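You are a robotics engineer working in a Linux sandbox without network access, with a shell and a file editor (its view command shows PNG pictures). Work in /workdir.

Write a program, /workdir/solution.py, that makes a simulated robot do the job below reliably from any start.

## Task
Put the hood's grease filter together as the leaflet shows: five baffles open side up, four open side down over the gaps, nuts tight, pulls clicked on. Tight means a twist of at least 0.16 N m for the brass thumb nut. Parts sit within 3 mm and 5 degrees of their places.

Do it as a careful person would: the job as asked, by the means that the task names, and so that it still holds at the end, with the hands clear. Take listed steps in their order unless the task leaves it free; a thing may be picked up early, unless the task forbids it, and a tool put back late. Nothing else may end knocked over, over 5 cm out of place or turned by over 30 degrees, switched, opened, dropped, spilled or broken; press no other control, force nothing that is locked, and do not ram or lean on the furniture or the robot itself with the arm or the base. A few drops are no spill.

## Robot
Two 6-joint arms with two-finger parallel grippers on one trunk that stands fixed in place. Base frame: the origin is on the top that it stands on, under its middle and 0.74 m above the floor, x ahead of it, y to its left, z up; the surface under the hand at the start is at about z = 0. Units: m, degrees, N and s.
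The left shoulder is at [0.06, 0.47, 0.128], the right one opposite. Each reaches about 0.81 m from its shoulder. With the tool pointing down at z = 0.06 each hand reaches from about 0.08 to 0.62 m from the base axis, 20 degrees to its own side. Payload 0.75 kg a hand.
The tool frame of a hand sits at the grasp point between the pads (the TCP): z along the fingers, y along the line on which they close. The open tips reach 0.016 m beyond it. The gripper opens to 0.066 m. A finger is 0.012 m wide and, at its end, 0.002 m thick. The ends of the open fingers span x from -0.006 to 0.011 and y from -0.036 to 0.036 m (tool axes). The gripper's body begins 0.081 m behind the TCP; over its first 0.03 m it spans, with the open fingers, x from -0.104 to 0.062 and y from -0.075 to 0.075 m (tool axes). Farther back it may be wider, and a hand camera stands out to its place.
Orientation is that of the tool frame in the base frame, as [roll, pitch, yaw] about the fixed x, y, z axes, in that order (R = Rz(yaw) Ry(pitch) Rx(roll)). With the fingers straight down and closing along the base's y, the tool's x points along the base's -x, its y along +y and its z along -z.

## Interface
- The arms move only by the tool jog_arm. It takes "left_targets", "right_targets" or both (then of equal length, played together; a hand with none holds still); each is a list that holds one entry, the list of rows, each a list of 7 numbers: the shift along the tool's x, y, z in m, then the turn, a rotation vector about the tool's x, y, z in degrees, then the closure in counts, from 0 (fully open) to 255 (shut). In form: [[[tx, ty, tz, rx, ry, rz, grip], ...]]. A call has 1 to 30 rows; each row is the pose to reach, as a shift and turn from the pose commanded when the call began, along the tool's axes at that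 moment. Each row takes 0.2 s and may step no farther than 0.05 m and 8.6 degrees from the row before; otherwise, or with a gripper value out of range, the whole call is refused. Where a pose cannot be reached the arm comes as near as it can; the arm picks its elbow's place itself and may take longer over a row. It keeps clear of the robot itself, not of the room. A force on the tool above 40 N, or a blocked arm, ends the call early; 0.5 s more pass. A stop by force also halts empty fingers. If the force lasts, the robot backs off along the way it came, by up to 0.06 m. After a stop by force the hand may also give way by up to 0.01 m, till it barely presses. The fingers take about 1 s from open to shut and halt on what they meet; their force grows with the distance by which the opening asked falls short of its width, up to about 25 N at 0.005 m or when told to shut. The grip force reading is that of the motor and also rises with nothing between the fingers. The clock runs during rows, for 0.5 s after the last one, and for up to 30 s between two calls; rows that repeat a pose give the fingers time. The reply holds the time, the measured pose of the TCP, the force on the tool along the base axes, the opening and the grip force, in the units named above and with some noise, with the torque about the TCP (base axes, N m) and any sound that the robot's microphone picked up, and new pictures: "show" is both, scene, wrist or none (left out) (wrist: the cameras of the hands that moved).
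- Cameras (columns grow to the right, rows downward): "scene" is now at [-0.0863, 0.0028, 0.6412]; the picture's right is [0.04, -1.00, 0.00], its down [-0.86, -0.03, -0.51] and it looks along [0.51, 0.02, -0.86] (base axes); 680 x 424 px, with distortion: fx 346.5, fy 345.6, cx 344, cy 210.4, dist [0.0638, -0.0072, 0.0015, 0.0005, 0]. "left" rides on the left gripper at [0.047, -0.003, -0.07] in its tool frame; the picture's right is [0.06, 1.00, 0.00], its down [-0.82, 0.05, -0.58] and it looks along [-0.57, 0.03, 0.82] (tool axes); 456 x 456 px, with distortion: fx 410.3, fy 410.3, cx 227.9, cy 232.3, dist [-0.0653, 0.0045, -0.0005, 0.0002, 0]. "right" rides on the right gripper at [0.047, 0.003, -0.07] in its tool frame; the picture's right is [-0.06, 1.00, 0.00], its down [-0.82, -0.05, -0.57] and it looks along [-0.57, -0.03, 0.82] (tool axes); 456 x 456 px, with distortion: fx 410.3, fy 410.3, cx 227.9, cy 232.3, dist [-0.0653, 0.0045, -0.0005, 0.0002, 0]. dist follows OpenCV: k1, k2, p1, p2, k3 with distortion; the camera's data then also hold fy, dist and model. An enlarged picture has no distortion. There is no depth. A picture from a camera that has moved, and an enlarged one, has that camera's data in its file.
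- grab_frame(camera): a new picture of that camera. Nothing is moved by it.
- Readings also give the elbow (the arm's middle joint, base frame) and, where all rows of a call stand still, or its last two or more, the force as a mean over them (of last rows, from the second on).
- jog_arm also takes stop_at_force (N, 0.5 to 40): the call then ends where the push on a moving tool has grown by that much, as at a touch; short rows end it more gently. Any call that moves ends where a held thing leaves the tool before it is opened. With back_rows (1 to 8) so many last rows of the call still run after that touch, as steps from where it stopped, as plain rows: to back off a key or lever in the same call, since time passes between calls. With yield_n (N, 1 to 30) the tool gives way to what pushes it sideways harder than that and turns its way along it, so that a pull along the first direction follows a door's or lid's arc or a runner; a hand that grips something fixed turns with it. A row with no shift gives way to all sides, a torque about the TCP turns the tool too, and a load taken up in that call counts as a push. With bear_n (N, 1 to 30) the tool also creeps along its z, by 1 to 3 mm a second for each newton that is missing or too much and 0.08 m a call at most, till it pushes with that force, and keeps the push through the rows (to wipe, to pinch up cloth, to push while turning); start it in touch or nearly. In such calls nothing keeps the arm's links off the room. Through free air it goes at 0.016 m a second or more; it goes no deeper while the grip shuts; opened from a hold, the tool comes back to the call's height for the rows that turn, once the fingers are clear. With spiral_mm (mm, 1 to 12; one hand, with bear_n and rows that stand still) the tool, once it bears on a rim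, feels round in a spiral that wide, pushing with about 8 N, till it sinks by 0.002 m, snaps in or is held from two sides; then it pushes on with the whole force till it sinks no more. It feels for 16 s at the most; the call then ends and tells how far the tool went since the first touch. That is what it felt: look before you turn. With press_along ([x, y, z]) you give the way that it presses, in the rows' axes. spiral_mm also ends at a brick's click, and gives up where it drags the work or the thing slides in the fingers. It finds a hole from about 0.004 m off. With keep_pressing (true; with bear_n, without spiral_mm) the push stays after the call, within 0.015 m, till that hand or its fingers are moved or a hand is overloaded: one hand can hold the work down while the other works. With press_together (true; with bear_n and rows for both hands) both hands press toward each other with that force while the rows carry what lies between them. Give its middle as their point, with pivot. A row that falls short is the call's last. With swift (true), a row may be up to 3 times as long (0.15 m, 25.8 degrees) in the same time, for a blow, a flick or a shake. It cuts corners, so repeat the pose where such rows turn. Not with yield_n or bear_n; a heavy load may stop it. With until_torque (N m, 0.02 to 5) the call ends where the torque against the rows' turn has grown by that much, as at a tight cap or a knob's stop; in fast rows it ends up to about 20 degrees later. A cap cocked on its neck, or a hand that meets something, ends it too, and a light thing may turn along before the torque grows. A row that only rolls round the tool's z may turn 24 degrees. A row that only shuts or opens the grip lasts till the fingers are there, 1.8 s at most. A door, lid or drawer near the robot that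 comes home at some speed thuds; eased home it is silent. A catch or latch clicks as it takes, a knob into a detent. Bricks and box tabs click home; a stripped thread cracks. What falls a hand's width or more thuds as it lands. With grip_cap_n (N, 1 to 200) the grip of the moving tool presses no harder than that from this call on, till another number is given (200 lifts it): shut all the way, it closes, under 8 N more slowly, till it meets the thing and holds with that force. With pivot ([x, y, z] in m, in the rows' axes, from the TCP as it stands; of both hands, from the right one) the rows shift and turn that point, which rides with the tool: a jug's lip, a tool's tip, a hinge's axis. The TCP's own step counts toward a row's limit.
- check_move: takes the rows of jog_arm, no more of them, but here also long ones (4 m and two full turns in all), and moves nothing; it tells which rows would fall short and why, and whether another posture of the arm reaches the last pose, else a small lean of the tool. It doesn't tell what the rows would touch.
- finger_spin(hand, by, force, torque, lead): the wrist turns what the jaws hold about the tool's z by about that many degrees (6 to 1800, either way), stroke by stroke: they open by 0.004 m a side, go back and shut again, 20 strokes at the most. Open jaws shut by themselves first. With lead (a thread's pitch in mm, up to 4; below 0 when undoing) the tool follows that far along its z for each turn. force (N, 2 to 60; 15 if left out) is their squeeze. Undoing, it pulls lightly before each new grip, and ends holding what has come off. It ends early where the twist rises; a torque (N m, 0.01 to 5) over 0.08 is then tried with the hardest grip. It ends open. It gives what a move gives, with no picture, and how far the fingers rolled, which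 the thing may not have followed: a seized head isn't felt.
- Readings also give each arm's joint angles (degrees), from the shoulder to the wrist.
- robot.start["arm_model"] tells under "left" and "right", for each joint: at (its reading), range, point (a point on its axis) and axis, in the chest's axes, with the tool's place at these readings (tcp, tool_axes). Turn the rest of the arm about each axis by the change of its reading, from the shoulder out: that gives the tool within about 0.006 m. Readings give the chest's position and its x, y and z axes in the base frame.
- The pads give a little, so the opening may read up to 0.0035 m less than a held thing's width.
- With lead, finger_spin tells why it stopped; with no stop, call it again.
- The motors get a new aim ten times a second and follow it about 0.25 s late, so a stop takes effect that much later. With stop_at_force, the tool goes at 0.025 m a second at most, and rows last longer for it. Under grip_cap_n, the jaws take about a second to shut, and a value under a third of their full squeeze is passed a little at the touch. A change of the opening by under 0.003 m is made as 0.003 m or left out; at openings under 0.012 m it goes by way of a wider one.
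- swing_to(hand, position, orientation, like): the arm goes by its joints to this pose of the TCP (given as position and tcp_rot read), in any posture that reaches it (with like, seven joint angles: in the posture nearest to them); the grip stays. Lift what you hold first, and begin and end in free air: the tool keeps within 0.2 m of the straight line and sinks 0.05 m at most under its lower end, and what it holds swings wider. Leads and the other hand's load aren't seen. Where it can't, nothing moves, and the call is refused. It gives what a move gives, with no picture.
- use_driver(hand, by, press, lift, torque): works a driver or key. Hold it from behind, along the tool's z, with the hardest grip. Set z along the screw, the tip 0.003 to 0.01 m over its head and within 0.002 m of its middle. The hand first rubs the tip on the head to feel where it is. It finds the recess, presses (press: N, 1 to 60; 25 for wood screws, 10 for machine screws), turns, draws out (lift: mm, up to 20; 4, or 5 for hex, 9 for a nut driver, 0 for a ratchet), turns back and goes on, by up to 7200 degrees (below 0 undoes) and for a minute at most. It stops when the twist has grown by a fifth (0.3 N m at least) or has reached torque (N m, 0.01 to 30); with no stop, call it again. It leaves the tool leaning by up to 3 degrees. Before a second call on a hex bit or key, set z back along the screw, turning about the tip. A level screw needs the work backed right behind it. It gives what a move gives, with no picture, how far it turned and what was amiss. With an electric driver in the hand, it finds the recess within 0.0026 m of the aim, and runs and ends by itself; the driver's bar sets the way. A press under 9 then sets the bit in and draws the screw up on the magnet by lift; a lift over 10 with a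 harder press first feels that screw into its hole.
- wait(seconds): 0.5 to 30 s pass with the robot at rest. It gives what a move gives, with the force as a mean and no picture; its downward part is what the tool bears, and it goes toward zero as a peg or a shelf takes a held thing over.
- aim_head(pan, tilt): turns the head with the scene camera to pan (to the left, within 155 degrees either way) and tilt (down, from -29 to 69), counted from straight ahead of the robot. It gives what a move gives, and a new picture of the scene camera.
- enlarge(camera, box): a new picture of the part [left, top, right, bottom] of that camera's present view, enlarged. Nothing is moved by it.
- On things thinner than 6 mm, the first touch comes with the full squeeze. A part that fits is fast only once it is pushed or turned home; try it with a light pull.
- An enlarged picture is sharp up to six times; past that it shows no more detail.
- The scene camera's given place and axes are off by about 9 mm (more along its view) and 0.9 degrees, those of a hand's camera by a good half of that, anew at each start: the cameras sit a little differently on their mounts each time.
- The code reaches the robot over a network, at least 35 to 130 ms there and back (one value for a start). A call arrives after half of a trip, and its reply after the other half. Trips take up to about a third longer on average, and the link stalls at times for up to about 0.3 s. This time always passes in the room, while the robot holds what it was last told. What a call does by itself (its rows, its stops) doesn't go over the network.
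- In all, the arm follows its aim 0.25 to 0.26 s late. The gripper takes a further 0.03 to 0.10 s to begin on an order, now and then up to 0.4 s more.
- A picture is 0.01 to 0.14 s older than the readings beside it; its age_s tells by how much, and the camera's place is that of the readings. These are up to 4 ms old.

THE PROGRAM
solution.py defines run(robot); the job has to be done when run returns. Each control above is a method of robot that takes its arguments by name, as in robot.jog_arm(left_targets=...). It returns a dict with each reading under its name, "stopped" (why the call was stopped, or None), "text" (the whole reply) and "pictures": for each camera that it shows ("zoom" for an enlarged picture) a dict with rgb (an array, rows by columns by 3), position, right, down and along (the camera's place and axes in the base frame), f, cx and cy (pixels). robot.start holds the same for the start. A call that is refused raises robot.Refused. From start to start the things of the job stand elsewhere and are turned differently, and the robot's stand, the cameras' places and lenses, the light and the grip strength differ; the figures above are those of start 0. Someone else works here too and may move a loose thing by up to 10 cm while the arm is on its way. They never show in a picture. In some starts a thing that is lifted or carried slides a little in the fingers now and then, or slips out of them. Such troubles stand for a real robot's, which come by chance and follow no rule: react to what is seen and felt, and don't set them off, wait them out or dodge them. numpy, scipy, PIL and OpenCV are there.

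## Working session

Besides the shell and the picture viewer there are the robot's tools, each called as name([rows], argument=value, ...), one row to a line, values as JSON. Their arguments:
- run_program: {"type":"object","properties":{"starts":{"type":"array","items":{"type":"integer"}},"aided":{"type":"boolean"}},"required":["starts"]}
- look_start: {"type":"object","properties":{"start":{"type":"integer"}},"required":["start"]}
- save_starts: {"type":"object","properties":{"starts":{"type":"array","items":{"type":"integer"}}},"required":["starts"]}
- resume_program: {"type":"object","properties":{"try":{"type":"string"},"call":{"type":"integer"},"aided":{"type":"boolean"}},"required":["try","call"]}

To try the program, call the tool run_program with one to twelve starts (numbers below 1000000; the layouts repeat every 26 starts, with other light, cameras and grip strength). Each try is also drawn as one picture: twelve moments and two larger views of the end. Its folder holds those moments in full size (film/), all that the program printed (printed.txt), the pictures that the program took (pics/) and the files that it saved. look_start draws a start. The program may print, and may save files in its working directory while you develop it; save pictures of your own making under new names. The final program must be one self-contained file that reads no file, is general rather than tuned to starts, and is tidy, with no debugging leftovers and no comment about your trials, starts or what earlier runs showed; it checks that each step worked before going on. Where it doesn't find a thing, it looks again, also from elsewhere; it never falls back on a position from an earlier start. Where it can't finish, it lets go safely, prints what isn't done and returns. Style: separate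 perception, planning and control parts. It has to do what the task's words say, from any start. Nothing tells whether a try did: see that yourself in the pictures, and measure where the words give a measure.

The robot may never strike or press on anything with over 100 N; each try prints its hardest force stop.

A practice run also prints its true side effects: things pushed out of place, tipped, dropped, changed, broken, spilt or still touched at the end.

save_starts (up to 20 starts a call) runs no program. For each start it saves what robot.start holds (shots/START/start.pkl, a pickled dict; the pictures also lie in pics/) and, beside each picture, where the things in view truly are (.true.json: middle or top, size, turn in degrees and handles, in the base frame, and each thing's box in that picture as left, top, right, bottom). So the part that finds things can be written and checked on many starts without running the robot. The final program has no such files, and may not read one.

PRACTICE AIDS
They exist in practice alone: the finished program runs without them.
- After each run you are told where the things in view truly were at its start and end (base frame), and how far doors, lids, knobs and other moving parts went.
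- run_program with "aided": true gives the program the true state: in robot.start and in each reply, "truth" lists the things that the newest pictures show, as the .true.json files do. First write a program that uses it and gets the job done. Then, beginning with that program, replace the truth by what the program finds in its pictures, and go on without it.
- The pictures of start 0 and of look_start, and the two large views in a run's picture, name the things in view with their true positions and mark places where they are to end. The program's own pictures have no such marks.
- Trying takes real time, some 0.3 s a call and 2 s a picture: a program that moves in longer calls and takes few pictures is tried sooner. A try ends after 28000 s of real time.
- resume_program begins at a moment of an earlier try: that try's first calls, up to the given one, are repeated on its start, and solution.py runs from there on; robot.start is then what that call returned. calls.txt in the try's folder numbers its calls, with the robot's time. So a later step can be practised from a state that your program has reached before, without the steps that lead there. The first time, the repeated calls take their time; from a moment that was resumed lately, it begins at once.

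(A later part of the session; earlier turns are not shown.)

```bash
cd /workdir; cat src/f_finder.py
```

```text
# ======================================================================================
# Perception: searching for things
# ======================================================================================

class Overhead:
    """A picture redrawn as a map of a level plane, with x along its columns and y along its rows."""

    CELL = 1.5 * MM
    XS, YS = np.arange(-0.08, 0.76, CELL), np.arange(-0.78, 0.78, CELL)

    def __init__(self, view, height):
        camera = view.camera.pose()
        self.eye = camera[:3, 3]
        points = np.dstack([*np.meshgrid(self.XS, self.YS), np.full((len(self.YS), len(self.XS)), height)])
        local = carry(inv(camera), points.reshape(-1, 3))
        pixels = view.project(local)
        seen = (view.contains(pixels) & (local[:, 2] > 0.05)).reshape(points.shape[:2])
        x, y, columns, rows = cv2.boundingRect(seen.astype(np.uint8))
        window = np.s_[y:y + max(rows, 1), x:x + max(columns, 1)]
        self.points, self.seen = points[window], seen[window].astype(np.uint8)
        grid = pixels.reshape(*seen.shape, 2)[window].astype(np.float32)
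        blur = max(0.3, 0.4 * self.CELL * view.focal[0] / (self.eye[2] - height))
        self.log = cv2.remap(cv2.GaussianBlur(view.log, (0, 0), blur), grid, None, cv2.INTER_LINEAR,
                             borderMode=cv2.BORDER_REPLICATE)

    def _inner(self, cells):
        square = np.ones((2 * cells + 1,) * 2, np.uint8)
        return cv2.erode(self.seen, square, borderType=cv2.BORDER_CONSTANT, borderValue=0)

    @staticmethod
    def _peaks(score, least):
        return zip(*np.nonzero((score > least) & (score == cv2.dilate(score, np.ones((13, 13))))))

    def spots(self, colour, least):
        """(score, point, yaw) of the nut-sized spots in which a mix of the colours stands out from all around."""
        value = self.log @ np.float32(colour)
        around = cv2.GaussianBlur(value, (0, 0), 1.5)
        ring = np.sort([np.roll(around, (round(15 * math.cos(a)), round(15 * math.sin(a))), (0, 1))
                        for a in np.arange(8) * math.pi / 4], axis=0)
        score = (cv2.GaussianBlur(value, (0, 0), 3.5) - ring[-2]) * self._inner(15)
        return [(score[cell], self.points[cell], 0.0) for cell in self._peaks(score, least)]

    def rectangles(self, outlines, least):
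        """(score, point, yaw) of the places where edges form rectangles of these sizes about one middle."""
        field = cv2.GaussianBlur(edge_field(self.log), (0, 0), 0.8) * self._inner(3)[..., None]
        half, run, sides = math.ceil(norm(outlines[0]) / 2 / self.CELL), np.linspace(-0.5, 0.5, 400), []
        for length, width in outlines:
            end_share = max(0.3, width / (length + width))
            sides += [(np.c_[run * length, np.full(400, s * width / 2)], end_share - 1) for s in (1, -1)]
            sides += [(np.c_[np.full(400, s * length / 2), run * width], end_share) for s in (1, -1)]
        yaws, scores = np.arange(-90, 90, 2) * DEG, []
        for yaw in yaws:
            kernel = np.zeros((2 * half + 1,) * 2, np.float32)
            for points, weight in sides:
                columns, rows = (points @ rot(Z * yaw)[:2, :2].T / self.CELL + half).round().astype(int).T
                np.add.at(kernel, (rows, columns), weight / 800 / len(outlines))
            along = field @ np.float32([math.cos(2 * yaw), math.sin(2 * yaw)])
            scores.append(cv2.filter2D(along, -1, kernel, borderType=cv2.BORDER_CONSTANT))
        score, best = np.max(scores, axis=0), np.argmax(scores, axis=0)
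        return [(score[cell], self.points[cell], yaws[best[cell]]) for cell in self._peaks(score, least)]

    def candidates(self, kind):
        if kind is NUTS:
            return self.spots((0, 1, -1), 0.18)
        if kind is PULLS:
            return self.spots((0, -2, 1), 0.35)
        return self.rectangles(kind.outlines, 0.35)


class Finder:
    """Finds missing things: it lists likely places in pictures and tries each way of lying on a closer one."""

    TILES = [box((x - 0.2, x + 0.2), (y - 0.28, y + 0.28), (0,)) for y in (0.5, 0.17, -0.17, -0.5) for x in (0.2, 0.5)]

    def __init__(self, eyes):
        self.eyes, self.bench = eyes, eyes.bench
        self.refuted = []

    def search(self, kinds, areas, least):
        """Searches these areas of the table with the head's camera."""
        if any(map(self.bench.missing, kinds)):
            maps = [Overhead(self.eyes.from_head(area, 0.0), 20 * MM) for area in areas]
            for kind in kinds:
                self._verify(kind, maps, least)

    def search_view(self, kinds, view, least):
        """Searches a picture of a hand's camera."""
        for kind in kinds:
            self._verify(kind, [Overhead(view, 20 * MM)], least, view)

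    def find_leaflet(self):
        """The leaflet stands behind the frame. If it doesn't show, that place is kept clear of all the same."""
        leaflet, (x, y, _) = self.bench.leaflet, self.bench.frame.pose()[:3, 3]
        leaflet.put(None, shift(x + 0.16, y), spread((12, 15, 0.5), (0.05, 1.5, 2)))
        self.eyes.see(self.eyes.from_head(carry(leaflet.pose(), LEAFLET.corners), 0.03), leaflet, 0.5)
        leaflet.found = True

    def lose(self, thing):
        """Notes that a thing isn't where it was believed to be."""
        self.refuted.append((thing.kind, thing.pose()[:3, 3]))
        thing.found = False
        thing.set_loose(thing.pose(), spread(0, 0))

    def confirm(self, view, thing, least):
        """Whether a closer picture shows a loose part as believed, and not the other way up."""
        place, relief = thing.pose(), self.bench.relief([thing])
        places = [place] + [place @ INVERTED] * (len(thing.kind.rests) > 1)
        fit, place = self._best(view, thing, places, relief, 4)
        self._suppose(thing, place, relief, 4)
        if fit.support >= least:
            self.bench.belief.accept(fit)
        return fit.support >= least

    def _verify(self, kind, maps, least, close_view=None):
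        if not self.bench.missing(kind):
            return
        candidates = [(*candidate, overhead.eye) for overhead in maps for candidate in overhead.candidates(kind)]
        candidates.sort(key=lambda candidate: self._doubt(kind, candidate[1]) - candidate[0])
        tried, relief, budget = [], self.bench.relief(), 6 + 2 * len(self.bench.missing(kind))
        for _, point, yaw, eye in candidates:
            if len(tried) == budget or not self.bench.missing(kind):
                break
            thing = self.bench.missing(kind)[0]
            places = [self._lying(kind, rest, yaw, eye, point, relief) for rest in kind.rests]
            if (any(norm(offset(inv(place) @ places[0]) * [1, 1, 1, 0.1, 0.1, 0.1]) < 10 * MM for place in tried)
                    or self._hidden(eye, point) or self._known(kind, places[0], eye, point)):
                continue
            tried.append(places[0])
            view = close_view or self.eyes.from_head(carry(places[0], kind.shape.corners), 0.025)
            scatter = 8 if kind in (FRAMES, MATS) else 5
            fit, place = self._best(view, thing, places, relief, scatter)
            self._suppose(thing, place, relief, scatter)
            place = thing.pose(self.bench.belief.mean + fit.modes @ fit.unknowns)
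            if fit.support - min(0.25, 2 * self._overlap(kind, place)) >= least - 0.2 * (kind is MATS):
                self.bench.belief.accept(fit)
                thing.found, relief = True, self.bench.relief()

    def _doubt(self, kind, point):
        return 0.15 * sum(other is kind and norm((point - place)[:2]) < 25 * MM for other, place in self.refuted)

    def _hidden(self, eye, point):
        solids = self.bench.fixtures[1:] + [(LEAFLET, self.bench.leaflet.pose())] * self.bench.leaflet.found
        solids += [solid for hand in self.bench.hands.values() for solid in hand.solids(hand.joints)]
        outside = [(shape, inv(place)) for shape, place in solids if shape.distance(carry(inv(place), [eye]))[0] > 0.01]
        return any(shape.hides(carry(back, [eye])[0], carry(back, [point]))[0] for shape, back in outside)

    def _known(self, kind, place, eye, point):
        """Whether a candidate is something that was found before."""
        if kind.is_round:
            ray = unit(point - eye)
            return any(norm(np.cross(other.pose()[:3, 3] - eye, ray)) < 13 * MM
                       for other in self.bench.found() if other.kind.is_round)
        return self._overlap(kind, place, 20 * MM) > 0.4

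    def _overlap(self, kind, place, reach=0.0):
        """The largest share of a thing at this pose that lies within another, or at most `reach` above it."""
        points, shares = carry(place, kind.shape.skin(8 * MM) * [0.97, 0.9, 0.7]), [0.0]
        for other in self.bench.found():
            local = carry(inv(other.pose()), points)
            if other.kind is FRAMES:
                shares.append((FRAME.distance(local) < reach / 4).mean())
            elif other.kind is not MATS or kind is MATS:
                low, high = other.shape.corners.min(axis=0), other.shape.corners.max(axis=0)
                shares.append(((local > low - reach * Z) & (local < high + reach * Z)).all(axis=1).mean())
        return max(shares)

    @staticmethod
    def _level(kind, place, relief):
        """The height on which a thing at this pose would balance, and whether anything under it is higher."""
        if not kind.mass:
            return 0.0, False
        reach = 5 * MM if kind.is_round else kind.ends[1, 0]
        line = place[:3, 3] + np.outer(np.linspace(-reach, reach, 41), rot(Z * heading(place))[:, 0])
        heights = relief.under(line).reshape(-1)
        halves = heights[:21].max(), heights[20:].max()
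        return float(min(halves)), bool(np.ptp(halves) > 2 * MM or min(halves) > 12 * MM)

    def _lying(self, kind, rest, yaw, eye, point, relief):
        """The pose of a thing that shows at a point of an overhead map and lies in this way on what is under it."""
        corners = carry(rest, kind.shape.corners)[:, 2]
        showing = 9 * MM if kind.is_round else min(np.ptp(corners), 28 * MM)
        for level in np.arange(40, -1, -1) * MM:
            x, y, _ = eye + (point - eye) * (eye[2] - level - showing) / (eye[2] - point[2])
            place = kind.resting(rest, x, y, level, yaw)
            if level <= max(self._level(kind, place, relief)[0] + 0.5 * MM, 15 * MM * (kind is BARS)):
                break
        return place

    def _suppose(self, thing, place, relief, scatter_mm):
        """Sets a thing at a pose, with as much doubt about its height and tilt as what it lies on leaves."""
        uneven = self._level(thing.kind, place, relief)[1]
        tilted = abs(place[2, 2]) < math.cos(8 * DEG)
        if thing.kind.is_round:
            height, turns = (3, (10, 10, 18)) if tilted else (3, (7, 7, 0.1)) if uneven else (0.5, (1, 1, 0.1))
        else:
            height, turns = (4, (3, 2.5, 2)) if uneven or tilted else (0.4 if thing.kind.mass else 0.05, (0.05, 0.05, 2))
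        lengthwise = scatter_mm * (1.8 if thing.kind in (BAFFLES, BARS) else 1)
        thing.set_loose(place, spread((lengthwise, scatter_mm, 5 if thing.kind is BARS else height), turns))

    def _best(self, view, thing, places, relief, scatter_mm):
        """The best fit among several poses, of which the first is the likeliest, and that pose."""
        fits = []
        for place in places:
            self._suppose(thing, place, relief, scatter_mm)
            fits.append(self.eyes.fit(view, thing))
        best = int(np.argmax([fit.merit - 1.8 * min(k, 3) for k, fit in enumerate(fits)]))
        return fits[best], places[best]
```

```bash
cd /workdir; cat src/g_planner.py src/h_arm.py
```

```text
# ======================================================================================
# Planning
# ======================================================================================

OTHER = dict(zip(SIDES, SIDES[::-1]))
HOPELESS = 1000.0
WIDE_PLAY, NARROW_PLAY = 14 * MM, 8 * MM


class Setback(Exception):
    """A step didn't work out. The job goes on from what is seen afterwards."""


class Holds:
    """For one arm and a part at one pose, the cheapest way to hold it with each of some grips.

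    `cost` is per grip. `tool` is the tool's pose for it, and `place` the one of the part's equivalent poses that
    goes with it. A part that is picked up may be taken at a slant, since it turns as the fingers shut.
    """

    SLANTS = np.radians([0, -7, 7, -14, 14])

    def __init__(self, hand, kind, place, grips, relief, picking=False, most_tilt=38 * DEG):
        slants = self.SLANTS if picking else self.SLANTS[:1]
        places = place @ kind.symmetries
        tools = places[:, None] @ grips[:, None, None] @ np.array([about(PINCH, turn(X, a)) for a in slants])
        tilt = np.arccos(np.clip(-tools[..., 2, 2], -1, 1))
        cost = np.where(tilt <= most_tilt, (tilt / (24 * DEG)) ** 2 + (slants / (10 * DEG)) ** 2, HOPELESS)
        cost[cost < HOPELESS] += self._strain(hand, tools[cost < HOPELESS])
        opening = kind.width + (WIDE_PLAY if picking else NARROW_PLAY)
        cost[cost < HOPELESS] += hindrance(relief, tools[cost < HOPELESS], opening)
        rows = np.arange(len(grips))
        spin, slant = np.unravel_index(cost.reshape(len(grips), -1).argmin(axis=1), cost.shape[1:])
        self.tool, self.place = tools[rows, spin, slant], places[spin]
        self.cost = cost[rows, spin, slant] + (kind.mass * 9.81 * grips[:, 0, 3] / 0.04) ** 2

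    @staticmethod
    def _strain(hand, tools):
        """The cost of joints near their ends at these poses, above them and on the way in."""
        leeway = np.minimum(hand.leeway(tools), hand.leeway(shift(z=0.03) @ tools))
        leeway[:, 2] += 3 * DEG * (leeway[:, 2] > 0)
        leeway = np.minimum(leeway.min(axis=1), np.delete(hand.leeway(tools @ shift(z=-0.06)), 2, axis=1).min(axis=1))
        roll = np.abs(hand.joints_for(tools)[:, 5])
        return np.where(leeway > 0, 0.6 * (1 - leeway / (6 * DEG)).clip(0) + 0.03 * roll, HOPELESS)


def hindrance(relief, tools, opening):
    """The cost of coming close to other things with the hand at each of these poses."""
    probes = hand_probes(round(opening / MM))
    points = carry(tools, probes) - np.outer(probes[:, 2] < -45 * MM, Z * 8 * MM)
    tight, roomy = relief.headroom(points), relief.headroom(points, roomy=True)
    return np.where(tight > -2.5 * MM, 0.5 * (0.5 - tight / MM).clip(0) + 1.0 * (roomy < -2.5 * MM), HOPELESS)


def can_share(kind, grips, others):
    """Whether two hands can hold a part together, for each grip, each other grip and each of the part's symmetries.

    They come from opposite sides, with the fingers apart or crossed.
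    """
    first, second = grips[:, None, None], (kind.symmetries @ others[:, None])[None]
    facing, along = ((first[..., :3, k] * second[..., :3, k]).sum(axis=-1) for k in (2, 1))
    apart = np.linalg.norm(carry(first, [PINCH]) - carry(second, [PINCH]), axis=-1)[..., 0]
    return (facing < -0.45) & ((apart > 28 * MM) | (np.abs(along) < 0.15))


class Ways:
    """The costs of getting a part of one kind to a seat: directly, from hand to hand, or set down in between."""

    HANDOVER, RELAY = 4.0, 3.0

    def __init__(self, bench, kind, grips):
        self.bench, self.kind, self.grips, self.relief = bench, kind, grips, bench.relief()
        self.sharing = np.where(can_share(kind, grips, grips).any(axis=2), self.HANDOVER, HOPELESS)
        if kind.is_round:
            self.sharing += 2 + 3 * (1 + np.outer(grips[:, 2, 2], grips[:, 2, 2]))
        self.spots = [(self.holds(place, self.relief), self.holds(place, self.relief, picking=True))
                      for place in self._free_places()]

    def holds(self, place, relief, **options):
        return {side: Holds(hand, self.kind, place, self.grips, relief, **options)
                for side, hand in self.bench.hands.items()}

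    def _free_places(self):
        """Poses on level, empty spots: some between the arms, and some before each of them."""
        kind, chosen = self.kind, []
        half = np.abs(kind.shape.corners[:, :2]).max(axis=0) + 12 * MM
        footprint = np.array([(x, y, 0) for x in np.linspace(-half[0], half[0], math.ceil(half[0] / (4 * MM)))
                              for y in np.linspace(-half[1], half[1], 7)])
        yaws = [0] if kind.is_round else [0, math.pi / 2]
        places = np.array([flat(x, y, 0, yaw) for x in np.arange(0.11, 0.46, 0.012)
                           for y in np.arange(-0.42, 0.42, 0.012) for yaw in yaws])
        heights = self.relief.under(carry(places, footprint))
        places[:, 2, 3] = heights.max(axis=1)
        free = (np.ptp(heights, axis=1) < MM) & (places[:, 2, 3] < 11 * MM)
        free &= (np.abs(carry(inv(self.bench.frame.pose()), places[:, :3, 3])[:, :2]) > 0.14).any(axis=1)
        places = places[free]
        for anchor in [(0.22, 0.0)] * (6 if kind.is_round else 2) + [(0.3, 0.27), (0.3, -0.27)]:
            if len(places):
                chosen.append(places[np.linalg.norm(places[:, :2, 3] - anchor, axis=1).argmin()])
                places = places[np.linalg.norm(places[:, :2, 3] - chosen[-1][:2, 3], axis=1) > 0.03]
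        return [kind.resting(rest, *place[:3, 3], heading(place)) for place in chosen
                for rest in kind.rests[:1 if kind.is_round else 2]]

    def _unseen(self, hand):
        """The cost of grips with which the hand's camera sees neither end of the part."""
        ends = carry(np.linalg.inv(self.grips @ hand.camera.nominal), self.kind.ends)
        return 2.0 * ~(np.abs(ends[..., 1]) < 0.5 * ends[..., 2]).any(axis=1)

    def to(self, seat):
        """For each side and grip, what it costs to go on directly, by the other hand, and by way of each spot."""
        at_seat = self.holds(self.bench.frame.pose() @ seat.above(0), self.relief, most_tilt=32 * DEG)
        direct = {side: 1.5 * at_seat[side].cost + self._unseen(hand) for side, hand in self.bench.hands.items()}
        best = direct
        for _ in range(3):
            onward = [self.RELAY + min((picks[side].cost + best[side]).min() for side in SIDES) for _, picks in self.spots]
            options = {side: np.array([direct[side], (self.sharing + best[OTHER[side]]).min(axis=1),
                                       *(puts[side].cost + rest for (puts, _), rest in zip(self.spots, onward))])
                       for side in SIDES}
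            best = {side: options[side].min(axis=0) for side in SIDES}
        return options, at_seat


class Planner:
    """Chooses which part goes where, by which hand and way."""

    def __init__(self, bench):
        self.bench, self.hands = bench, bench.hands
        self.random = np.random.default_rng(0)
        turns = Rotation.random(8000, random_state=0).as_matrix()
        self.meeting_poses = np.array([pose(self.random.uniform((0.18, -0.1, 0.16), (0.36, 0.1, 0.28)), r) for r in turns])

    def _whim(self, thing, count):
        """Random costs that grow with a thing's setbacks, so that what failed isn't simply repeated."""
        return self.random.random(count) * thing.setbacks

    def next_pick(self, seats, later_seats):
        """The seat to fill next, the part for it, the side, and the tool's pose and the part's pose for the pick.

        The parts are shared out over the seats of later steps too.
        """
        kind = seats[0].kind
        things, wanted = self.bench.loose(kind), seats + [seat for seat in later_seats if seat.kind is kind]
        ways = Ways(self.bench, kind, kind.grips)
        onward = np.array([[ways.to(seat)[0][side].min(axis=0) for side in SIDES] for seat in wanted])
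        picks = [ways.holds(thing.pose(), self.bench.relief([thing]), picking=True) for thing in things]
        taking = np.array([[holds[side].cost + self._whim(thing, len(kind.grips)) + thing.setbacks for side in SIDES]
                           for thing, holds in zip(things, picks)])
        total = (taking[:, None] + onward[None]).reshape(len(things), len(wanted), -1)
        cheapest = total.min(axis=2).clip(max=HOPELESS)
        pairs = zip(*linear_sum_assignment(cheapest + 100 * (np.arange(len(wanted)) >= len(seats))))
        cost, i, j = min((cheapest[i, j], i, j) for i, j in pairs if j < len(seats))
        if cost >= HOPELESS:
            i, j = np.unravel_index(cheapest[:, :len(seats)].argmin(), (len(things), len(seats)))
        if cheapest[i, j] >= HOPELESS:
            raise Setback(f"no {kind.name} can be taken and brought to its seat")
        side, grip = divmod(int(total[i, j].argmin()), len(kind.grips))
        holds = picks[i][SIDES[side]]
        return wanted[j], things[i], SIDES[side], holds.tool[grip], holds.place[grip]

    def next_move(self, side, thing, seat):
        """What to do with a held part: ("seat", its pose there), ("pass", meeting) or ("set down", its pose)."""
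        kind, grip = thing.kind, inv(thing.local())
        ways = Ways(self.bench, kind, np.array([*kind.grips, grip]))
        options, at_seat = ways.to(seat)
        costs = options[side][:, -1]
        costs[2:] = np.minimum(costs[2:], [HOPELESS / 2 + puts[side].cost[-1] for puts, _ in ways.spots])
        for choice in np.argsort(costs):
            if costs[choice] >= HOPELESS:
                break
            if choice == 0:
                return "seat", at_seat[side].place[-1]
            if choice > 1:
                return "set down", ways.spots[choice - 2][0][side].place[-1]
            taking = (ways.sharing[-1] + options[OTHER[side]].min(axis=0))[:-1]
            meeting = self._meeting(side, thing, [kind.grips[k] for k in np.argsort(taking)[:12] if taking[k] < HOPELESS])
            if meeting:
                return "pass", meeting
        raise Setback(f"there is no way on with the {kind.name} in the {side} hand")

    def spot(self, side, thing):
        """The pose at which a held part is most easily set down."""
        ways = Ways(self.bench, thing.kind, inv(thing.local())[None])
        holds = min((puts[side] for puts, _ in ways.spots), key=lambda holds: holds.cost[0], default=None)
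        if holds is None or holds.cost[0] >= HOPELESS:
            raise Setback(f"there is no place to set the {thing.kind.name} down")
        return holds.place[0]

    def _meeting(self, side, thing, grips):
        """For passing a part on: the giver's tool pose, a symmetry of the part and the taker's grip; or None."""
        kind, held, relief = thing.kind, inv(thing.local()), self.bench.relief()
        giver, taker = self.hands[side], self.hands[OTHER[side]]
        probes = hand_probes(round((kind.width + WIDE_PLAY) / MM))
        for grip in grips:
            found = []
            for spin in kind.symmetries[can_share(kind, held[None], grip[None])[0, 0]]:
                between_hands = inv(held) @ spin @ grip
                points = carry(between_hands, probes)
                if min(fingers(round(kind.width / MM)).distance(points).min(), GRIPPER.distance(points).min() - 0.01) < 2.5 * MM:
                    continue
                giving, taking = self.meeting_poses, self.meeting_poses @ between_hands
                leeway = np.min([hand.leeway(tools @ shift(z=-back)).min(axis=1) for back in (0, 0.08)
                                 for hand, tools in ((giver, giving), (taker, taking))], axis=0)
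                effort = sum(np.abs(hand.joints_for(tools)[:, [3, 5]]).sum(axis=1)
                             for hand, tools in ((giver, giving), (taker, taking)))
                cost = 3 * (1 - leeway / (20 * DEG)).clip(0) + 0.25 * effort + 8 * giving[:, 2, 3]
                for k in np.argsort(np.where(leeway > 4 * DEG, cost, np.inf))[:min(40, (leeway > 4 * DEG).sum())]:
                    points = np.vstack([carry(giving[k], probes), carry(taking[k], probes),
                                        carry(giving[k] @ thing.local(), kind.shape.corners)])
                    if relief.headroom(points, roomy=True) > 0.04:
                        found.append((cost[k], giving[k], spin, grip))
                        break
            if found:
                return min(found, key=lambda option: option[0])[1:]
        return None

    def frame_pull(self):
        """How to draw the frame closer, so that the far studs are in easy reach: side, grip and way, or None."""
        frame, relief = self.bench.frame, self.bench.relief([self.bench.frame])
        for way in np.arange(40, 9, -3) * MM:
            end = frame.pose() @ shift(-way)
            swept = carry(end, [(-0.136 - s, y, 0) for s in np.arange(-way, 0.012, 0.003) for y in np.arange(-0.144, 0.145, 0.003)])
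            studs = end @ np.array([shift(-0.121, y, 0.054) @ turn(Y, math.pi) for y in (-0.1, 0.1)])
            waists = np.max([np.where(hand.leeway(studs)[:, 2] > 0, hand.leeway(studs)[:, 0], 0) for hand in self.hands.values()], axis=0)
            if relief.under(swept).max() > 0 or waists.min() < 2.5 * DEG or end[0, 3] < 0.3:
                continue
            costs = np.array([sum(Holds(hand, FRAMES, place, FRAMES.grips, relief).cost for place in (frame.pose(), end))
                              for hand in self.hands.values()])
            side, grip = np.unravel_index(costs.argmin(), costs.shape)
            if costs.min() < HOPELESS:
                return SIDES[side], FRAMES.grips[grip], way
        return None

    def upright_hand(self, point, opening, without):
        """The side that comes down on a point most nearly upright, and the range of roll that is free there."""
        relief, options = self.bench.relief(without), []
        for side, hand in self.hands.items():
            joints = hand.joints_for(hand.leaned(pose(point, turn(Y, math.pi))))
            rolls = np.arange(-168, 169, 6) * DEG
            tools = np.array([hand.links(np.r_[joints[:5], roll])[2] for roll in rolls])
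            free = (hindrance(relief, tools, opening) < HOPELESS) & (hand.linkage.leeway(joints)[:5].min() > 0)
            runs = [[roll for _, roll in run] for ok, run in itertools.groupby(zip(free, rolls), lambda pair: pair[0]) if ok]
            if runs:
                run = max(runs, key=len)
                options.append((-tools[0, 2, 2] + 1e-4 * len(run), side, (run[0], run[-1])))
        if not options:
            raise Setback("neither hand can come down on the place")
        return max(options)[1:]

    def viewpoint(self, side, point, distance, yaws, lean):
        """A tool pose at which the hand's camera looks at a point, or at the nearest place that it can."""
        hand = self.hands[side]
        tools = np.array([turn(Z, yaw) @ turn(Y, math.pi + lean) for yaw in yaws])
        cameras = tools @ hand.camera.nominal
        ideal = point - distance * cameras[:, :3, 2] - cameras[:, :3, 3]
        home = np.array([0.27, 0.6 * hand.linkage.shoulder[1], ideal[0, 2]])
        tools = np.array([pose(at + share * (home - at), tool) for share in np.linspace(0, 1, 30) for at, tool in zip(ideal, tools)])
        clear = self.bench.relief().headroom(carry(tools, hand_probes(66)), roomy=True) > 0.04
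        return tools[np.argmax(clear & (hand.leeway(tools).min(axis=1) > 3 * DEG))]

    def path(self, side, start, goal):
        """Joint angles that lead from start to goal clear of the things, the leaflet and the other arm."""
        hand, other = self.hands[side], self.hands[OTHER[side]]
        relief, probes = self.bench.relief(), hand_probes(round(hand.opening / MM))[::2]
        solids = other.solids(other.joints)
        if self.bench.held(side):
            probes = np.vstack([probes, carry(self.bench.held(side).local(), self.bench.held(side).shape.skin(15 * MM))])
        if self.bench.held(other.side):
            solids.append((self.bench.held(other.side).shape, self.bench.held(other.side).pose()))

        def room(joints):
            points = carry(hand.links(joints)[2], probes)
            return min(relief.headroom(points, roomy=True), *(shape.distance(carry(inv(at), points)).min() for shape, at in solids))

        def stretch(a, b):
            return list(np.linspace(a, b, 2 + int(np.abs((b - a) * [1, 1, 1, 0.5, 0.5, 0.35]).max() / (1.5 * DEG)))[1:])

        needed = min(25 * MM, room(start) - 2 * MM, room(goal) - 2 * MM)
        for attempt in range(400):
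            via = (start + goal) / 2 + self.random.normal(size=6) * min(attempt, 100) * 0.008 * np.array([0.6, 0.5, 0.7, 1, 1, 2])
            via = via.clip(hand.linkage.lowest, hand.linkage.highest) if attempt else via
            path = stretch(start, via) + stretch(via, goal)
            if all(room(path[k]) >= needed for k in self.random.permutation(len(path))):
                return path
        raise Setback(f"there is no free way for the {side} arm")
# ======================================================================================
# Control: one arm
# ======================================================================================

class Link:
    """Passes calls to the robot and their readings to the hands."""

    def __init__(self, robot, hands):
        self.robot, self.hands, self.reply = robot, hands, robot.start

    def call(self, name, **arguments):
        try:
            reply = getattr(self.robot, name)(**arguments)
        except self.robot.Refused as refusal:
            raise Setback(f"{name} was refused: {refusal}") from refusal
        if "left_position" in reply:
            self.reply = reply
            for hand in self.hands.values():
                hand.read(reply)
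        return reply


class Arm:
    """Moves one arm. Its joints are soft and rub, so each command allows for the sag and friction expected.

    `goal` holds the joint angles at which it is meant to be, and `aim` the pose last commanded for them.
    """

    ROW_SHIFT, ROW_TURN, ROW_ROLL = 0.042, 7.4 * DEG, 23 * DEG

    def __init__(self, link, hand):
        self.link, self.hand, self.side = link, hand, hand.side
        self.closure, self.load = 0, 0.0
        self.bias = np.zeros(6)
        self.lose_track()

    def softness(self, joints):
        """How far each joint rests beyond its command, and by how much friction can hold it to either side."""
        torques = self.hand.linkage.weight_torques(joints, self.load)
        sag = np.radians([0, 0.133, 0.16, 0.6, 0.6, 0] * torques) + self.bias
        return sag, np.radians([0.13, 0.15 + 0.07 * abs(torques[1]), 0.4, 0.17, 0.25, 0.15])

    def lose_track(self):
        """Guesses the commanded pose from the readings, after a call that went its own way."""
        self.goal = self.hand.joints
        self.aim = self.hand.linkage.tool(self.goal - self.softness(self.goal)[0])
        self.tracked = False

    def regain_track(self):
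        """Sets the commanded pose outright. The tool has to be in free air."""
        angles = Rotation.from_matrix(self.aim[:3, :3]).as_euler("xyz", degrees=True)
        self.link.call("swing_to", hand=self.side, position=self.aim[:3, 3].tolist(), orientation=angles.tolist(),
                       like=self.link.reply[self.side + "_joint angles"])
        self.tracked = True

    def _jog(self, steps, **options):
        rows = [[*map(float, step[:3]), *(float(angle) / DEG for angle in step[3:]), self.closure] for step in steps]
        reply = self.link.call("jog_arm", **{self.side + "_targets": [rows]}, **options)
        return reply["stopped"] or ("out of reach" if "out of reach" in reply["text"] else None)

    def _play(self, commands):
        """Sends joint commands as rows."""
        for first in range(0, len(commands), 22):
            poses = [self.hand.linkage.tool(joints) for joints in commands[first:first + 22]]
            stopped = self._jog([offset(inv(self.aim) @ p) for p in poses])
            if stopped:
                self.lose_track()
                raise Setback(f"the {self.side} arm stopped: {stopped}")
            self.aim = poses[-1]

    def follow(self, path, pace=1.0):
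        """Runs along a list of joint angles, with a gentle start and stop."""
        path = np.vstack([self.goal, *path])
        steps = [gap(a, b) for a, b in itertools.pairwise(map(self.hand.linkage.tool, path))]
        rows = np.cumsum([0] + [1e-6 + max(norm(s[:3]) / self.ROW_SHIFT, norm(s[3:]) / self.ROW_TURN) for s in steps])
        count = math.ceil(rows[-1] / pace) + 2
        speeds = np.minimum(np.minimum(np.arange(count) + 1, count - np.arange(count)), 3)
        marks = np.cumsum(np.r_[0, speeds]) / speeds.sum() * rows[-1]
        points = np.column_stack([np.interp(marks, rows, angles) for angles in path.T])
        commands = []
        for before, joints in itertools.pairwise(points):
            sag, friction = self.softness(joints)
            commands.append(joints - sag + friction * np.tanh((joints - before) / (0.03 * DEG)))
        self.goal = path[-1]
        self._play(commands)

    def intended(self):
        """The true pose at which the tool is meant to be."""
        return self.hand.links(self.goal)[2]

    def slide(self, *targets, pace=0.5):
        """Moves the tool along straight lines through true poses."""
        path = []
        for start, end in itertools.pairwise([self.intended(), *targets]):
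            step = gap(start, end)
            count = math.ceil(max(norm(step[:3]) / (10 * MM), norm(step[3:]) / (3 * DEG), 0.1))
            path += [self.hand.joints_for(self.hand.leaned(moved(start, step * (k + 1) / count))) for k in range(count)]
        self.follow(path, pace)

    def learn_sag(self):
        """Takes in by how much the joints missed their goal. The tool has to be in free air."""
        self.bias += 0.6 * np.clip(self.hand.joints - self.goal, -0.8 * DEG, 0.8 * DEG)
        self.goal = self.hand.joints

    def roll(self, angle, **options):
        """Rolls the tool about its own axis. Returns whether it was stopped on the way."""
        count = math.ceil(abs(angle) / self.ROW_ROLL)
        stopped = self._jog([np.r_[0, 0, 0, 0, 0, share] for share in np.linspace(0, angle, count + 1)[1:]], **options)
        if stopped:
            self.aim, self.tracked = self.hand.reading, False
            self.goal = np.r_[self.goal[:5], self.hand.joints[5]]
        else:
            self.aim = self.aim @ turn(Z, angle)
            self.goal = self.goal + [0, 0, 0, 0, 0, angle]
        return bool(stopped)

    def twist(self):
        """The torque that resists a forward roll, in N m, with the wrist's own friction."""
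        return -float(self.hand.reading[:3, 2] @ self.link.reply[self.side + "_ft_torque"])

    def ask_opening(self, width):
        """Sets the opening that the next rows ask for."""
        self.closure = int(np.clip(round(255 * (1 - width / FULL_OPENING)), 0, 255))

    def open_to(self, width):
        self.ask_opening(width)
        if self._jog([np.zeros(6)]):
            self.lose_track()
```

```bash
cd /workdir; cat src/i_skills.py
```

```text
# ======================================================================================
# Control: the steps of the work
# ======================================================================================

class Skills:
    """The handling steps. Each looks before it acts, checks its result and raises a Setback if that is wrong."""

    SLIDE_IN_HAND = spread((6, 0.3, 4), (0.5, 5, 0.5))
    FRAME_NUDGE = spread((5, 5, 0), (0, 0, 1.2))
    PARK = np.radians([58, -5, 100, 0, 85, 0])
    WANTED_TWIST, LEAST_TWIST = 0.25, 0.19

    def __init__(self, link, bench, eyes, finder, planner):
        self.link, self.bench, self.eyes, self.finder, self.planner = link, bench, eyes, finder, planner
        self.arms = {side: Arm(link, hand) for side, hand in bench.hands.items()}
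        self.frame = bench.frame

    # --- getting about

    def travel(self, side, joints):
        arm = self.arms[side]
        if not arm.tracked:
            arm.regain_track()
        arm.follow(self.planner.path(side, arm.goal, joints))

    def parked(self, side):
        return np.abs(self.arms[side].goal - self.PARK * [self.arms[side].hand.linkage.outward, 1, 1, 1, 1, 1]).max() < 3 * DEG

    def park(self, side):
        if not self.parked(side):
            self.travel(side, self.PARK * [self.arms[side].hand.linkage.outward, 1, 1, 1, 1, 1])

    def go_to(self, side, tool):
        """Brings a hand to a pose in free air, with the other arm out of the way."""
        hand = self.arms[side].hand
        self.park(OTHER[side])
        self.travel(side, hand.joints_for(hand.leaned(tool)).clip(hand.linkage.lowest, hand.linkage.highest))

    def rise(self, side, back=0.0):
        """Draws the tool back along its own axis by `back`, and then up until it is above everything."""
        arm = self.arms[side]
        drawn = arm.intended() @ shift(z=-back)
        arm.slide(drawn, shift(z=max(0.0, 0.105 - drawn[2, 3])) @ drawn)

    def get_clear(self, side):
        """Gets a hand into free air from wherever a setback has left it."""
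        arm, thing = self.arms[side], self.bench.held(side)
        if thing and not self.grips(side, thing.kind):
            self.finder.lose(thing)
            thing, arm.load = None, 0.0
        if not thing and arm.closure == 255:
            arm.open_to(max(arm.hand.opening + NARROW_PLAY, 0.04))
        if not self.parked(side):
            self.rise(side, 0.0 if thing else 0.05)

    # --- looking

    def see_frame(self, view):
        """Follows the frame, which the work may push about a little."""
        self.frame.loosen(spread((0.2, 0.2, 0), (0, 0, 0.05)))
        return self.eyes.see(view, self.frame, 0.45, self.FRAME_NUDGE)

    def overview(self, *things):
        """A picture of the head's camera that holds these things."""
        return self.eyes.from_head(np.vstack([carry(thing.pose(), thing.shape.corners) for thing in things]), 0.015)

    def grips(self, side, kind):
        """Whether the shut fingers stand as far apart as they do on a part of this kind."""
        return -4 * MM < self.arms[side].hand.opening - kind.width < 3 * MM

    def watch(self, side, thing, *others):
        """Looks at a held part, which may have slid in the fingers, and at the frame.

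        If things are named, the head looks too, at those.
        """
        if not self.grips(side, thing.kind):
            raise Setback(f"the {thing.kind.name} has left the {side} hand")
        for view in [self.eyes.from_hand(side)] + [self.overview(*others) for _ in others[:1]]:
            self.see_frame(view)
            self.eyes.see(view, thing, 0.5, self.SLIDE_IN_HAND)

    # --- picking up

    def _close_on(self, side, thing, grip):
        """Goes in to a grip with a last look on the way, shuts the fingers and takes the part as held."""
        arm, hand = self.arms[side], self.arms[side].hand
        arm.slide(thing.pose() @ grip @ shift(z=-0.028))
        if not self.eyes.see(self.eyes.from_hand(side), thing, 0.5, spread((4, 4, 1), (1, 1, 2))):
            raise Setback(f"the {thing.kind.name} doesn't show between the fingers")
        arm.learn_sag()
        arm.slide(thing.pose() @ grip, pace=0.25)
        x, _, z, _, pitch, _ = offset(inv(hand.pose()) @ thing.pose() @ grip)
        arm.open_to(0.0)
        if not self.grips(side, thing.kind):
            raise Setback(f"the {side} hand missed the {thing.kind.name}")
        square = turn(X, math.atan(grip[1, 2] / grip[1, 1]))
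        thing.put(hand, nudge([x, 0, z, 0, pitch, 0]) @ inv(grip @ about(PINCH, square)), spread((1, 0.4, 1), (0.7, 1, 0.5)))
        arm.load = thing.kind.mass

    def pick(self, side, thing, tool, place):
        """Picks a part up. Returns False, with the hand above it, if it lies so differently that the plan is void."""
        arm, spin = self.arms[side], inv(thing.pose()) @ place
        arm.ask_opening(thing.kind.width + WIDE_PLAY)
        self.go_to(side, tool @ shift(z=-0.09))
        thing.set_loose(thing.pose() @ spin, spread(0, 0))
        if not self.finder.confirm(self.eyes.from_hand(side), thing, max(0.5, 0.7 - 0.07 * thing.setbacks)):
            self.finder.lose(thing)
            raise Setback(f"the {thing.kind.name} isn't where it was")
        change = gap(place, thing.pose())
        if norm(change[:3]) > 8 * MM or norm(change[3:]) > (10 + 5 * thing.setbacks) * DEG:
            thing.setbacks += 0.5
            return False
        self._close_on(side, thing, inv(place) @ tool)
        self.rise(side)
        self.watch(side, thing)
        return True

    def pass_on(self, side, thing, giving, spin, grip):
        """Hands a part to the other hand."""
        taker = self.arms[OTHER[side]]
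        self.go_to(side, giving)
        self.watch(side, thing, thing)
        thing.put(thing.parent, thing.local() @ spin, spread(1.5, 1))
        taker.ask_opening(thing.kind.width + WIDE_PLAY + 4 * MM)
        self.travel(taker.side, taker.hand.joints_for(thing.pose() @ grip @ shift(z=-0.075)))
        taker.learn_sag()
        if not self.eyes.see(self.eyes.from_hand(taker.side), thing, 0.5, spread(4, 2)):
            raise Setback(f"the {thing.kind.name} doesn't show to the other hand")
        self._close_on(taker.side, thing, grip)
        giver = self.arms[side]
        giver.open_to(thing.kind.width + WIDE_PLAY + 4 * MM)
        giver.load = 0.0
        giver.slide(giver.intended() @ shift(z=-0.075))
        self.park(side)
        self.watch(taker.side, thing)

    # --- putting down

    def _let_go(self, side, thing):
        arm, place = self.arms[side], thing.pose()
        arm.open_to(thing.kind.width + NARROW_PLAY)
        arm.load = 0.0
        thing.set_loose(place, spread((2, 2, 1.5), 1))
        self.rise(side, 0.04)

    def set_down(self, side, thing, place):
        """Lays a held part on a free spot."""
        arm = self.arms[side]
        self.go_to(side, shift(z=0.075) @ place @ inv(thing.local()))
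        self.watch(side, thing)
        arm.slide(shift(z=0.012) @ place @ inv(thing.local()))
        self.watch(side, thing, thing)
        arm.learn_sag()
        arm.slide(shift(z=-MM) @ place @ inv(thing.local()), pace=0.15)
        self._let_go(side, thing)
        thing.set_loose(place, spread((3, 3, 0.5), 1))

    def lay_in(self, side, thing, seat, place):
        """Lowers a held part into its seat. Returns False if it has slid so far that the plan is void."""
        arm, spin = self.arms[side], inv(self.frame.pose() @ seat.above(0)) @ place

        def goal(height):
            return self.frame.pose() @ seat.above(height) @ spin

        def tool(height):
            return goal(height) @ inv(thing.local())

        def sinks_to(height):
            arm.slide(tool(height), pace=0.1)
            self.watch(side, thing)
            if thing.misfit(goal(height))[1] > 3.5 * MM:
                arm.slide(*(shift(r * math.cos(a), r * math.sin(a)) @ tool(height)
                            for r, a in zip([2.5 * MM] * 8 + [0], np.arange(9) * math.pi / 4)), pace=0.05)
                self.watch(side, thing)
            return thing.misfit(goal(height))[1] <= 3.5 * MM

        hover = seat.entry + 5 * MM
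        self.go_to(side, tool(max(hover + 0.03, 0.09 - goal(0)[2, 3])))
        for _ in range(3):
            self.watch(side, thing)
            if arm.hand.leeway(np.array([tool(0), tool(hover)])).min() < -0.5 * DEG:
                self.rise(side)
                return False
            for attempt in range(4):
                arm.slide(tool(hover), pace=0.3)
                self.watch(side, thing, *[thing, self.frame] * (attempt == 0))
                arm.learn_sag()
                if thing.misfit(goal(hover))[0] < (0.8 + 0.2 * attempt) * MM:
                    break
            if (seat.entry < 12 * MM or sinks_to(seat.entry - 8 * MM)) and sinks_to(-1.5 * MM):
                break
            arm.slide(shift(z=hover + 2 * MM) @ arm.intended())
        else:
            raise Setback(f"the {seat.name} doesn't go into its seat")
        self._let_go(side, thing)
        if not self.sits(side, thing, seat, seat.above(0) @ spin):
            raise Setback(f"the {seat.name} doesn't lie in its seat")
        seat.thing = thing
        return True

    def sits(self, side, thing, seat, local):
        """Whether the hand's and the head's camera show a part at this pose in the frame. If not, it counts as loose."""
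        thing.put(self.frame, local, spread((0.6, 0.6, 0.5), 0.3))
        seen = False
        for view in (self.eyes.from_hand(side), self.overview(self.frame)):
            self.see_frame(view)
            jump = spread((3, 3, 5), 8) if thing.kind.is_round else spread((2.5, 2.5, 8), (4, 3, 1))
            seen = self.eyes.see(view, thing, 0.42, jump) or seen
        aside, above = thing.misfit(self.frame.pose() @ local)
        if seen and aside < max(seat.caught, 4 * MM) and above < seat.caught:
            thing.put(self.frame, local, spread(0.5, 0.3))
            return True
        thing.set_loose(thing.pose(), spread(2, 2))
        if not seen:
            self.finder.lose(thing)
        return False

    # --- work on the frame

    def draw_frame(self, side, grip, way):
        """Draws the frame towards the robot by its near rail."""
        arm = self.arms[side]
        arm.ask_opening(FRAMES.width + WIDE_PLAY + 4 * MM)
        self.go_to(side, self.frame.pose() @ grip @ shift(z=-0.08))
        if not self.see_frame(self.eyes.from_hand(side)):
            raise Setback("the frame doesn't show")
        arm.slide(self.frame.pose() @ grip)
        arm.open_to(0.0)
        start, backward = arm.hand.pose(), -self.frame.pose()[:3, 0]
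        for _ in range(2):
            left = way - gap(start, arm.hand.pose())[:3] @ backward
            arm.slide(pose(backward * np.clip(left, 0, way)) @ arm.intended(), pace=0.2)
        self.frame.set_loose(pose(gap(start, arm.hand.pose())[:3] * [1, 1, 0]) @ self.frame.pose(), spread((4, 4, 0.05), (0.05, 0.05, 2)))
        arm.slide(arm.hand.pose())
        arm.open_to(FRAMES.width + WIDE_PLAY + 4 * MM)
        self.rise(side, 0.04)
        self.see_frame(self.overview(self.frame))
        self.see_frame(self.eyes.from_hand(side))

    def _upright(self, side, point, roll):
        """The tool's pose, as upright as can be, with its axis through a point 12 mm ahead of it, at this roll."""
        hand = self.arms[side].hand
        tool = hand.leaned(pose(point + 12 * MM * Z, turn(Y, math.pi)))
        tool = hand.links(np.r_[hand.joints_for(tool)[:5], roll])[2]
        return pose(point - 12 * MM * tool[:3, 2], tool)

    def screw(self, seat):
        """Runs a nut down its stud, stroke by stroke, and tightens it."""
        nut, opening = seat.thing, NUTS.width + 11 * MM

        def centre():
            return (self.frame.pose() @ seat.place)[:3, 3] + 3 * MM * Z

        side, (first, last) = self.planner.upright_hand(centre() + 12 * MM * Z, opening, [nut])
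        arm, stroke = self.arms[side], min(270, (last - first - 45 * DEG) // (45 * DEG) * 45) * DEG
        arm.ask_opening(opening)
        self.go_to(side, self._upright(side, centre() + 0.045 * Z, first))
        self.see_frame(self.eyes.from_hand(side))
        arm.slide(self._upright(side, centre() + 0.02 * Z, first))
        self.see_frame(self.eyes.from_hand(side))
        arm.learn_sag()
        frictions, turned, twist = [0.04], 0.0, 0.0
        for count in itertools.count():
            if count % 3 == 0:
                self.see_frame(self.eyes.from_hand(side))
                arm.slide(self._upright(side, centre(), first), pace=0.2)
            arm.open_to(0.0)
            if not self.grips(side, NUTS):
                seat.thing = None
                self.finder.lose(nut)
                raise Setback("the thumb nut isn't on its stud")
            if arm.roll(stroke, until_torque=0.06):
                twist = self._tighten(arm, last, np.median(frictions))
            else:
                frictions.append(arm.twist())
            turned += arm.goal[5] - first
            arm.open_to(opening)
            if twist >= self.LEAST_TWIST or turned > 12 * 2 * math.pi:
                break
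            arm.roll(first - arm.goal[5])
        self.rise(side, 0.03)
        if not self.sits(side, nut, seat, seat.place) or twist < self.LEAST_TWIST:
            nut.found = True
            nut.put(self.frame, seat.above(0), spread((0.6, 0.6, 3), 0.3))
            raise Setback("the thumb nut isn't tight on its bar")
        seat.done = True

    def _tighten(self, arm, last_roll, friction):
        """Turns on in small steps until the nut holds the wanted twist. Returns the highest twist reached."""
        highest = arm.twist() - friction
        for _ in range(10):
            if highest >= self.WANTED_TWIST or arm.goal[5] > last_roll - 2 * DEG:
                break
            arm.follow([arm.goal + [0, 0, 0, 0, 0, min(max((self.WANTED_TWIST - highest) * 50, 3), 8) * DEG]])
            highest = max(highest, arm.twist() - friction)
        arm.follow([arm.goal - [0, 0, 0, 0, 0, 3 * DEG]])
        return highest

    def press(self, seat):
        """Pushes a pull down with the shut fingertips until it is heard to snap on."""
        pull = seat.thing

        def tool(height):
            top = (self.frame.pose() @ seat.place)[:3, 3] + (14 * MM + height) * Z
            return self._upright(side, top, roll) @ shift(-FINGER_MIDDLE, 0, -4 * MM)

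        side, rolls = self.planner.upright_hand(pull.pose()[:3, 3] + 0.03 * Z, 0.0, [pull])
        arm, roll = self.arms[side], np.clip(self.arms[side].goal[5], *rolls)
        arm.ask_opening(0.0)
        self.go_to(side, tool(0.04))
        for height in (0.012, 0.005):
            self.see_frame(self.eyes.from_hand(side))
            arm.learn_sag()
            arm.slide(tool(height), pace=0.3)
        for depth in np.arange(4, 29, 3) * MM:
            arm.slide(tool(-depth), pace=0.1)
            seat.done = any(sound in self.link.reply["text"] for sound in ("snap", "click"))
            if seat.done:
                break
        arm.slide(tool(0.02))
        arm.ask_opening(FULL_OPENING)
        self.rise(side)
        if not self.sits(side, pull, seat, seat.place) and not seat.done:
            seat.thing = None
        if not seat.done:
            raise Setback("the pull didn't snap on")
```

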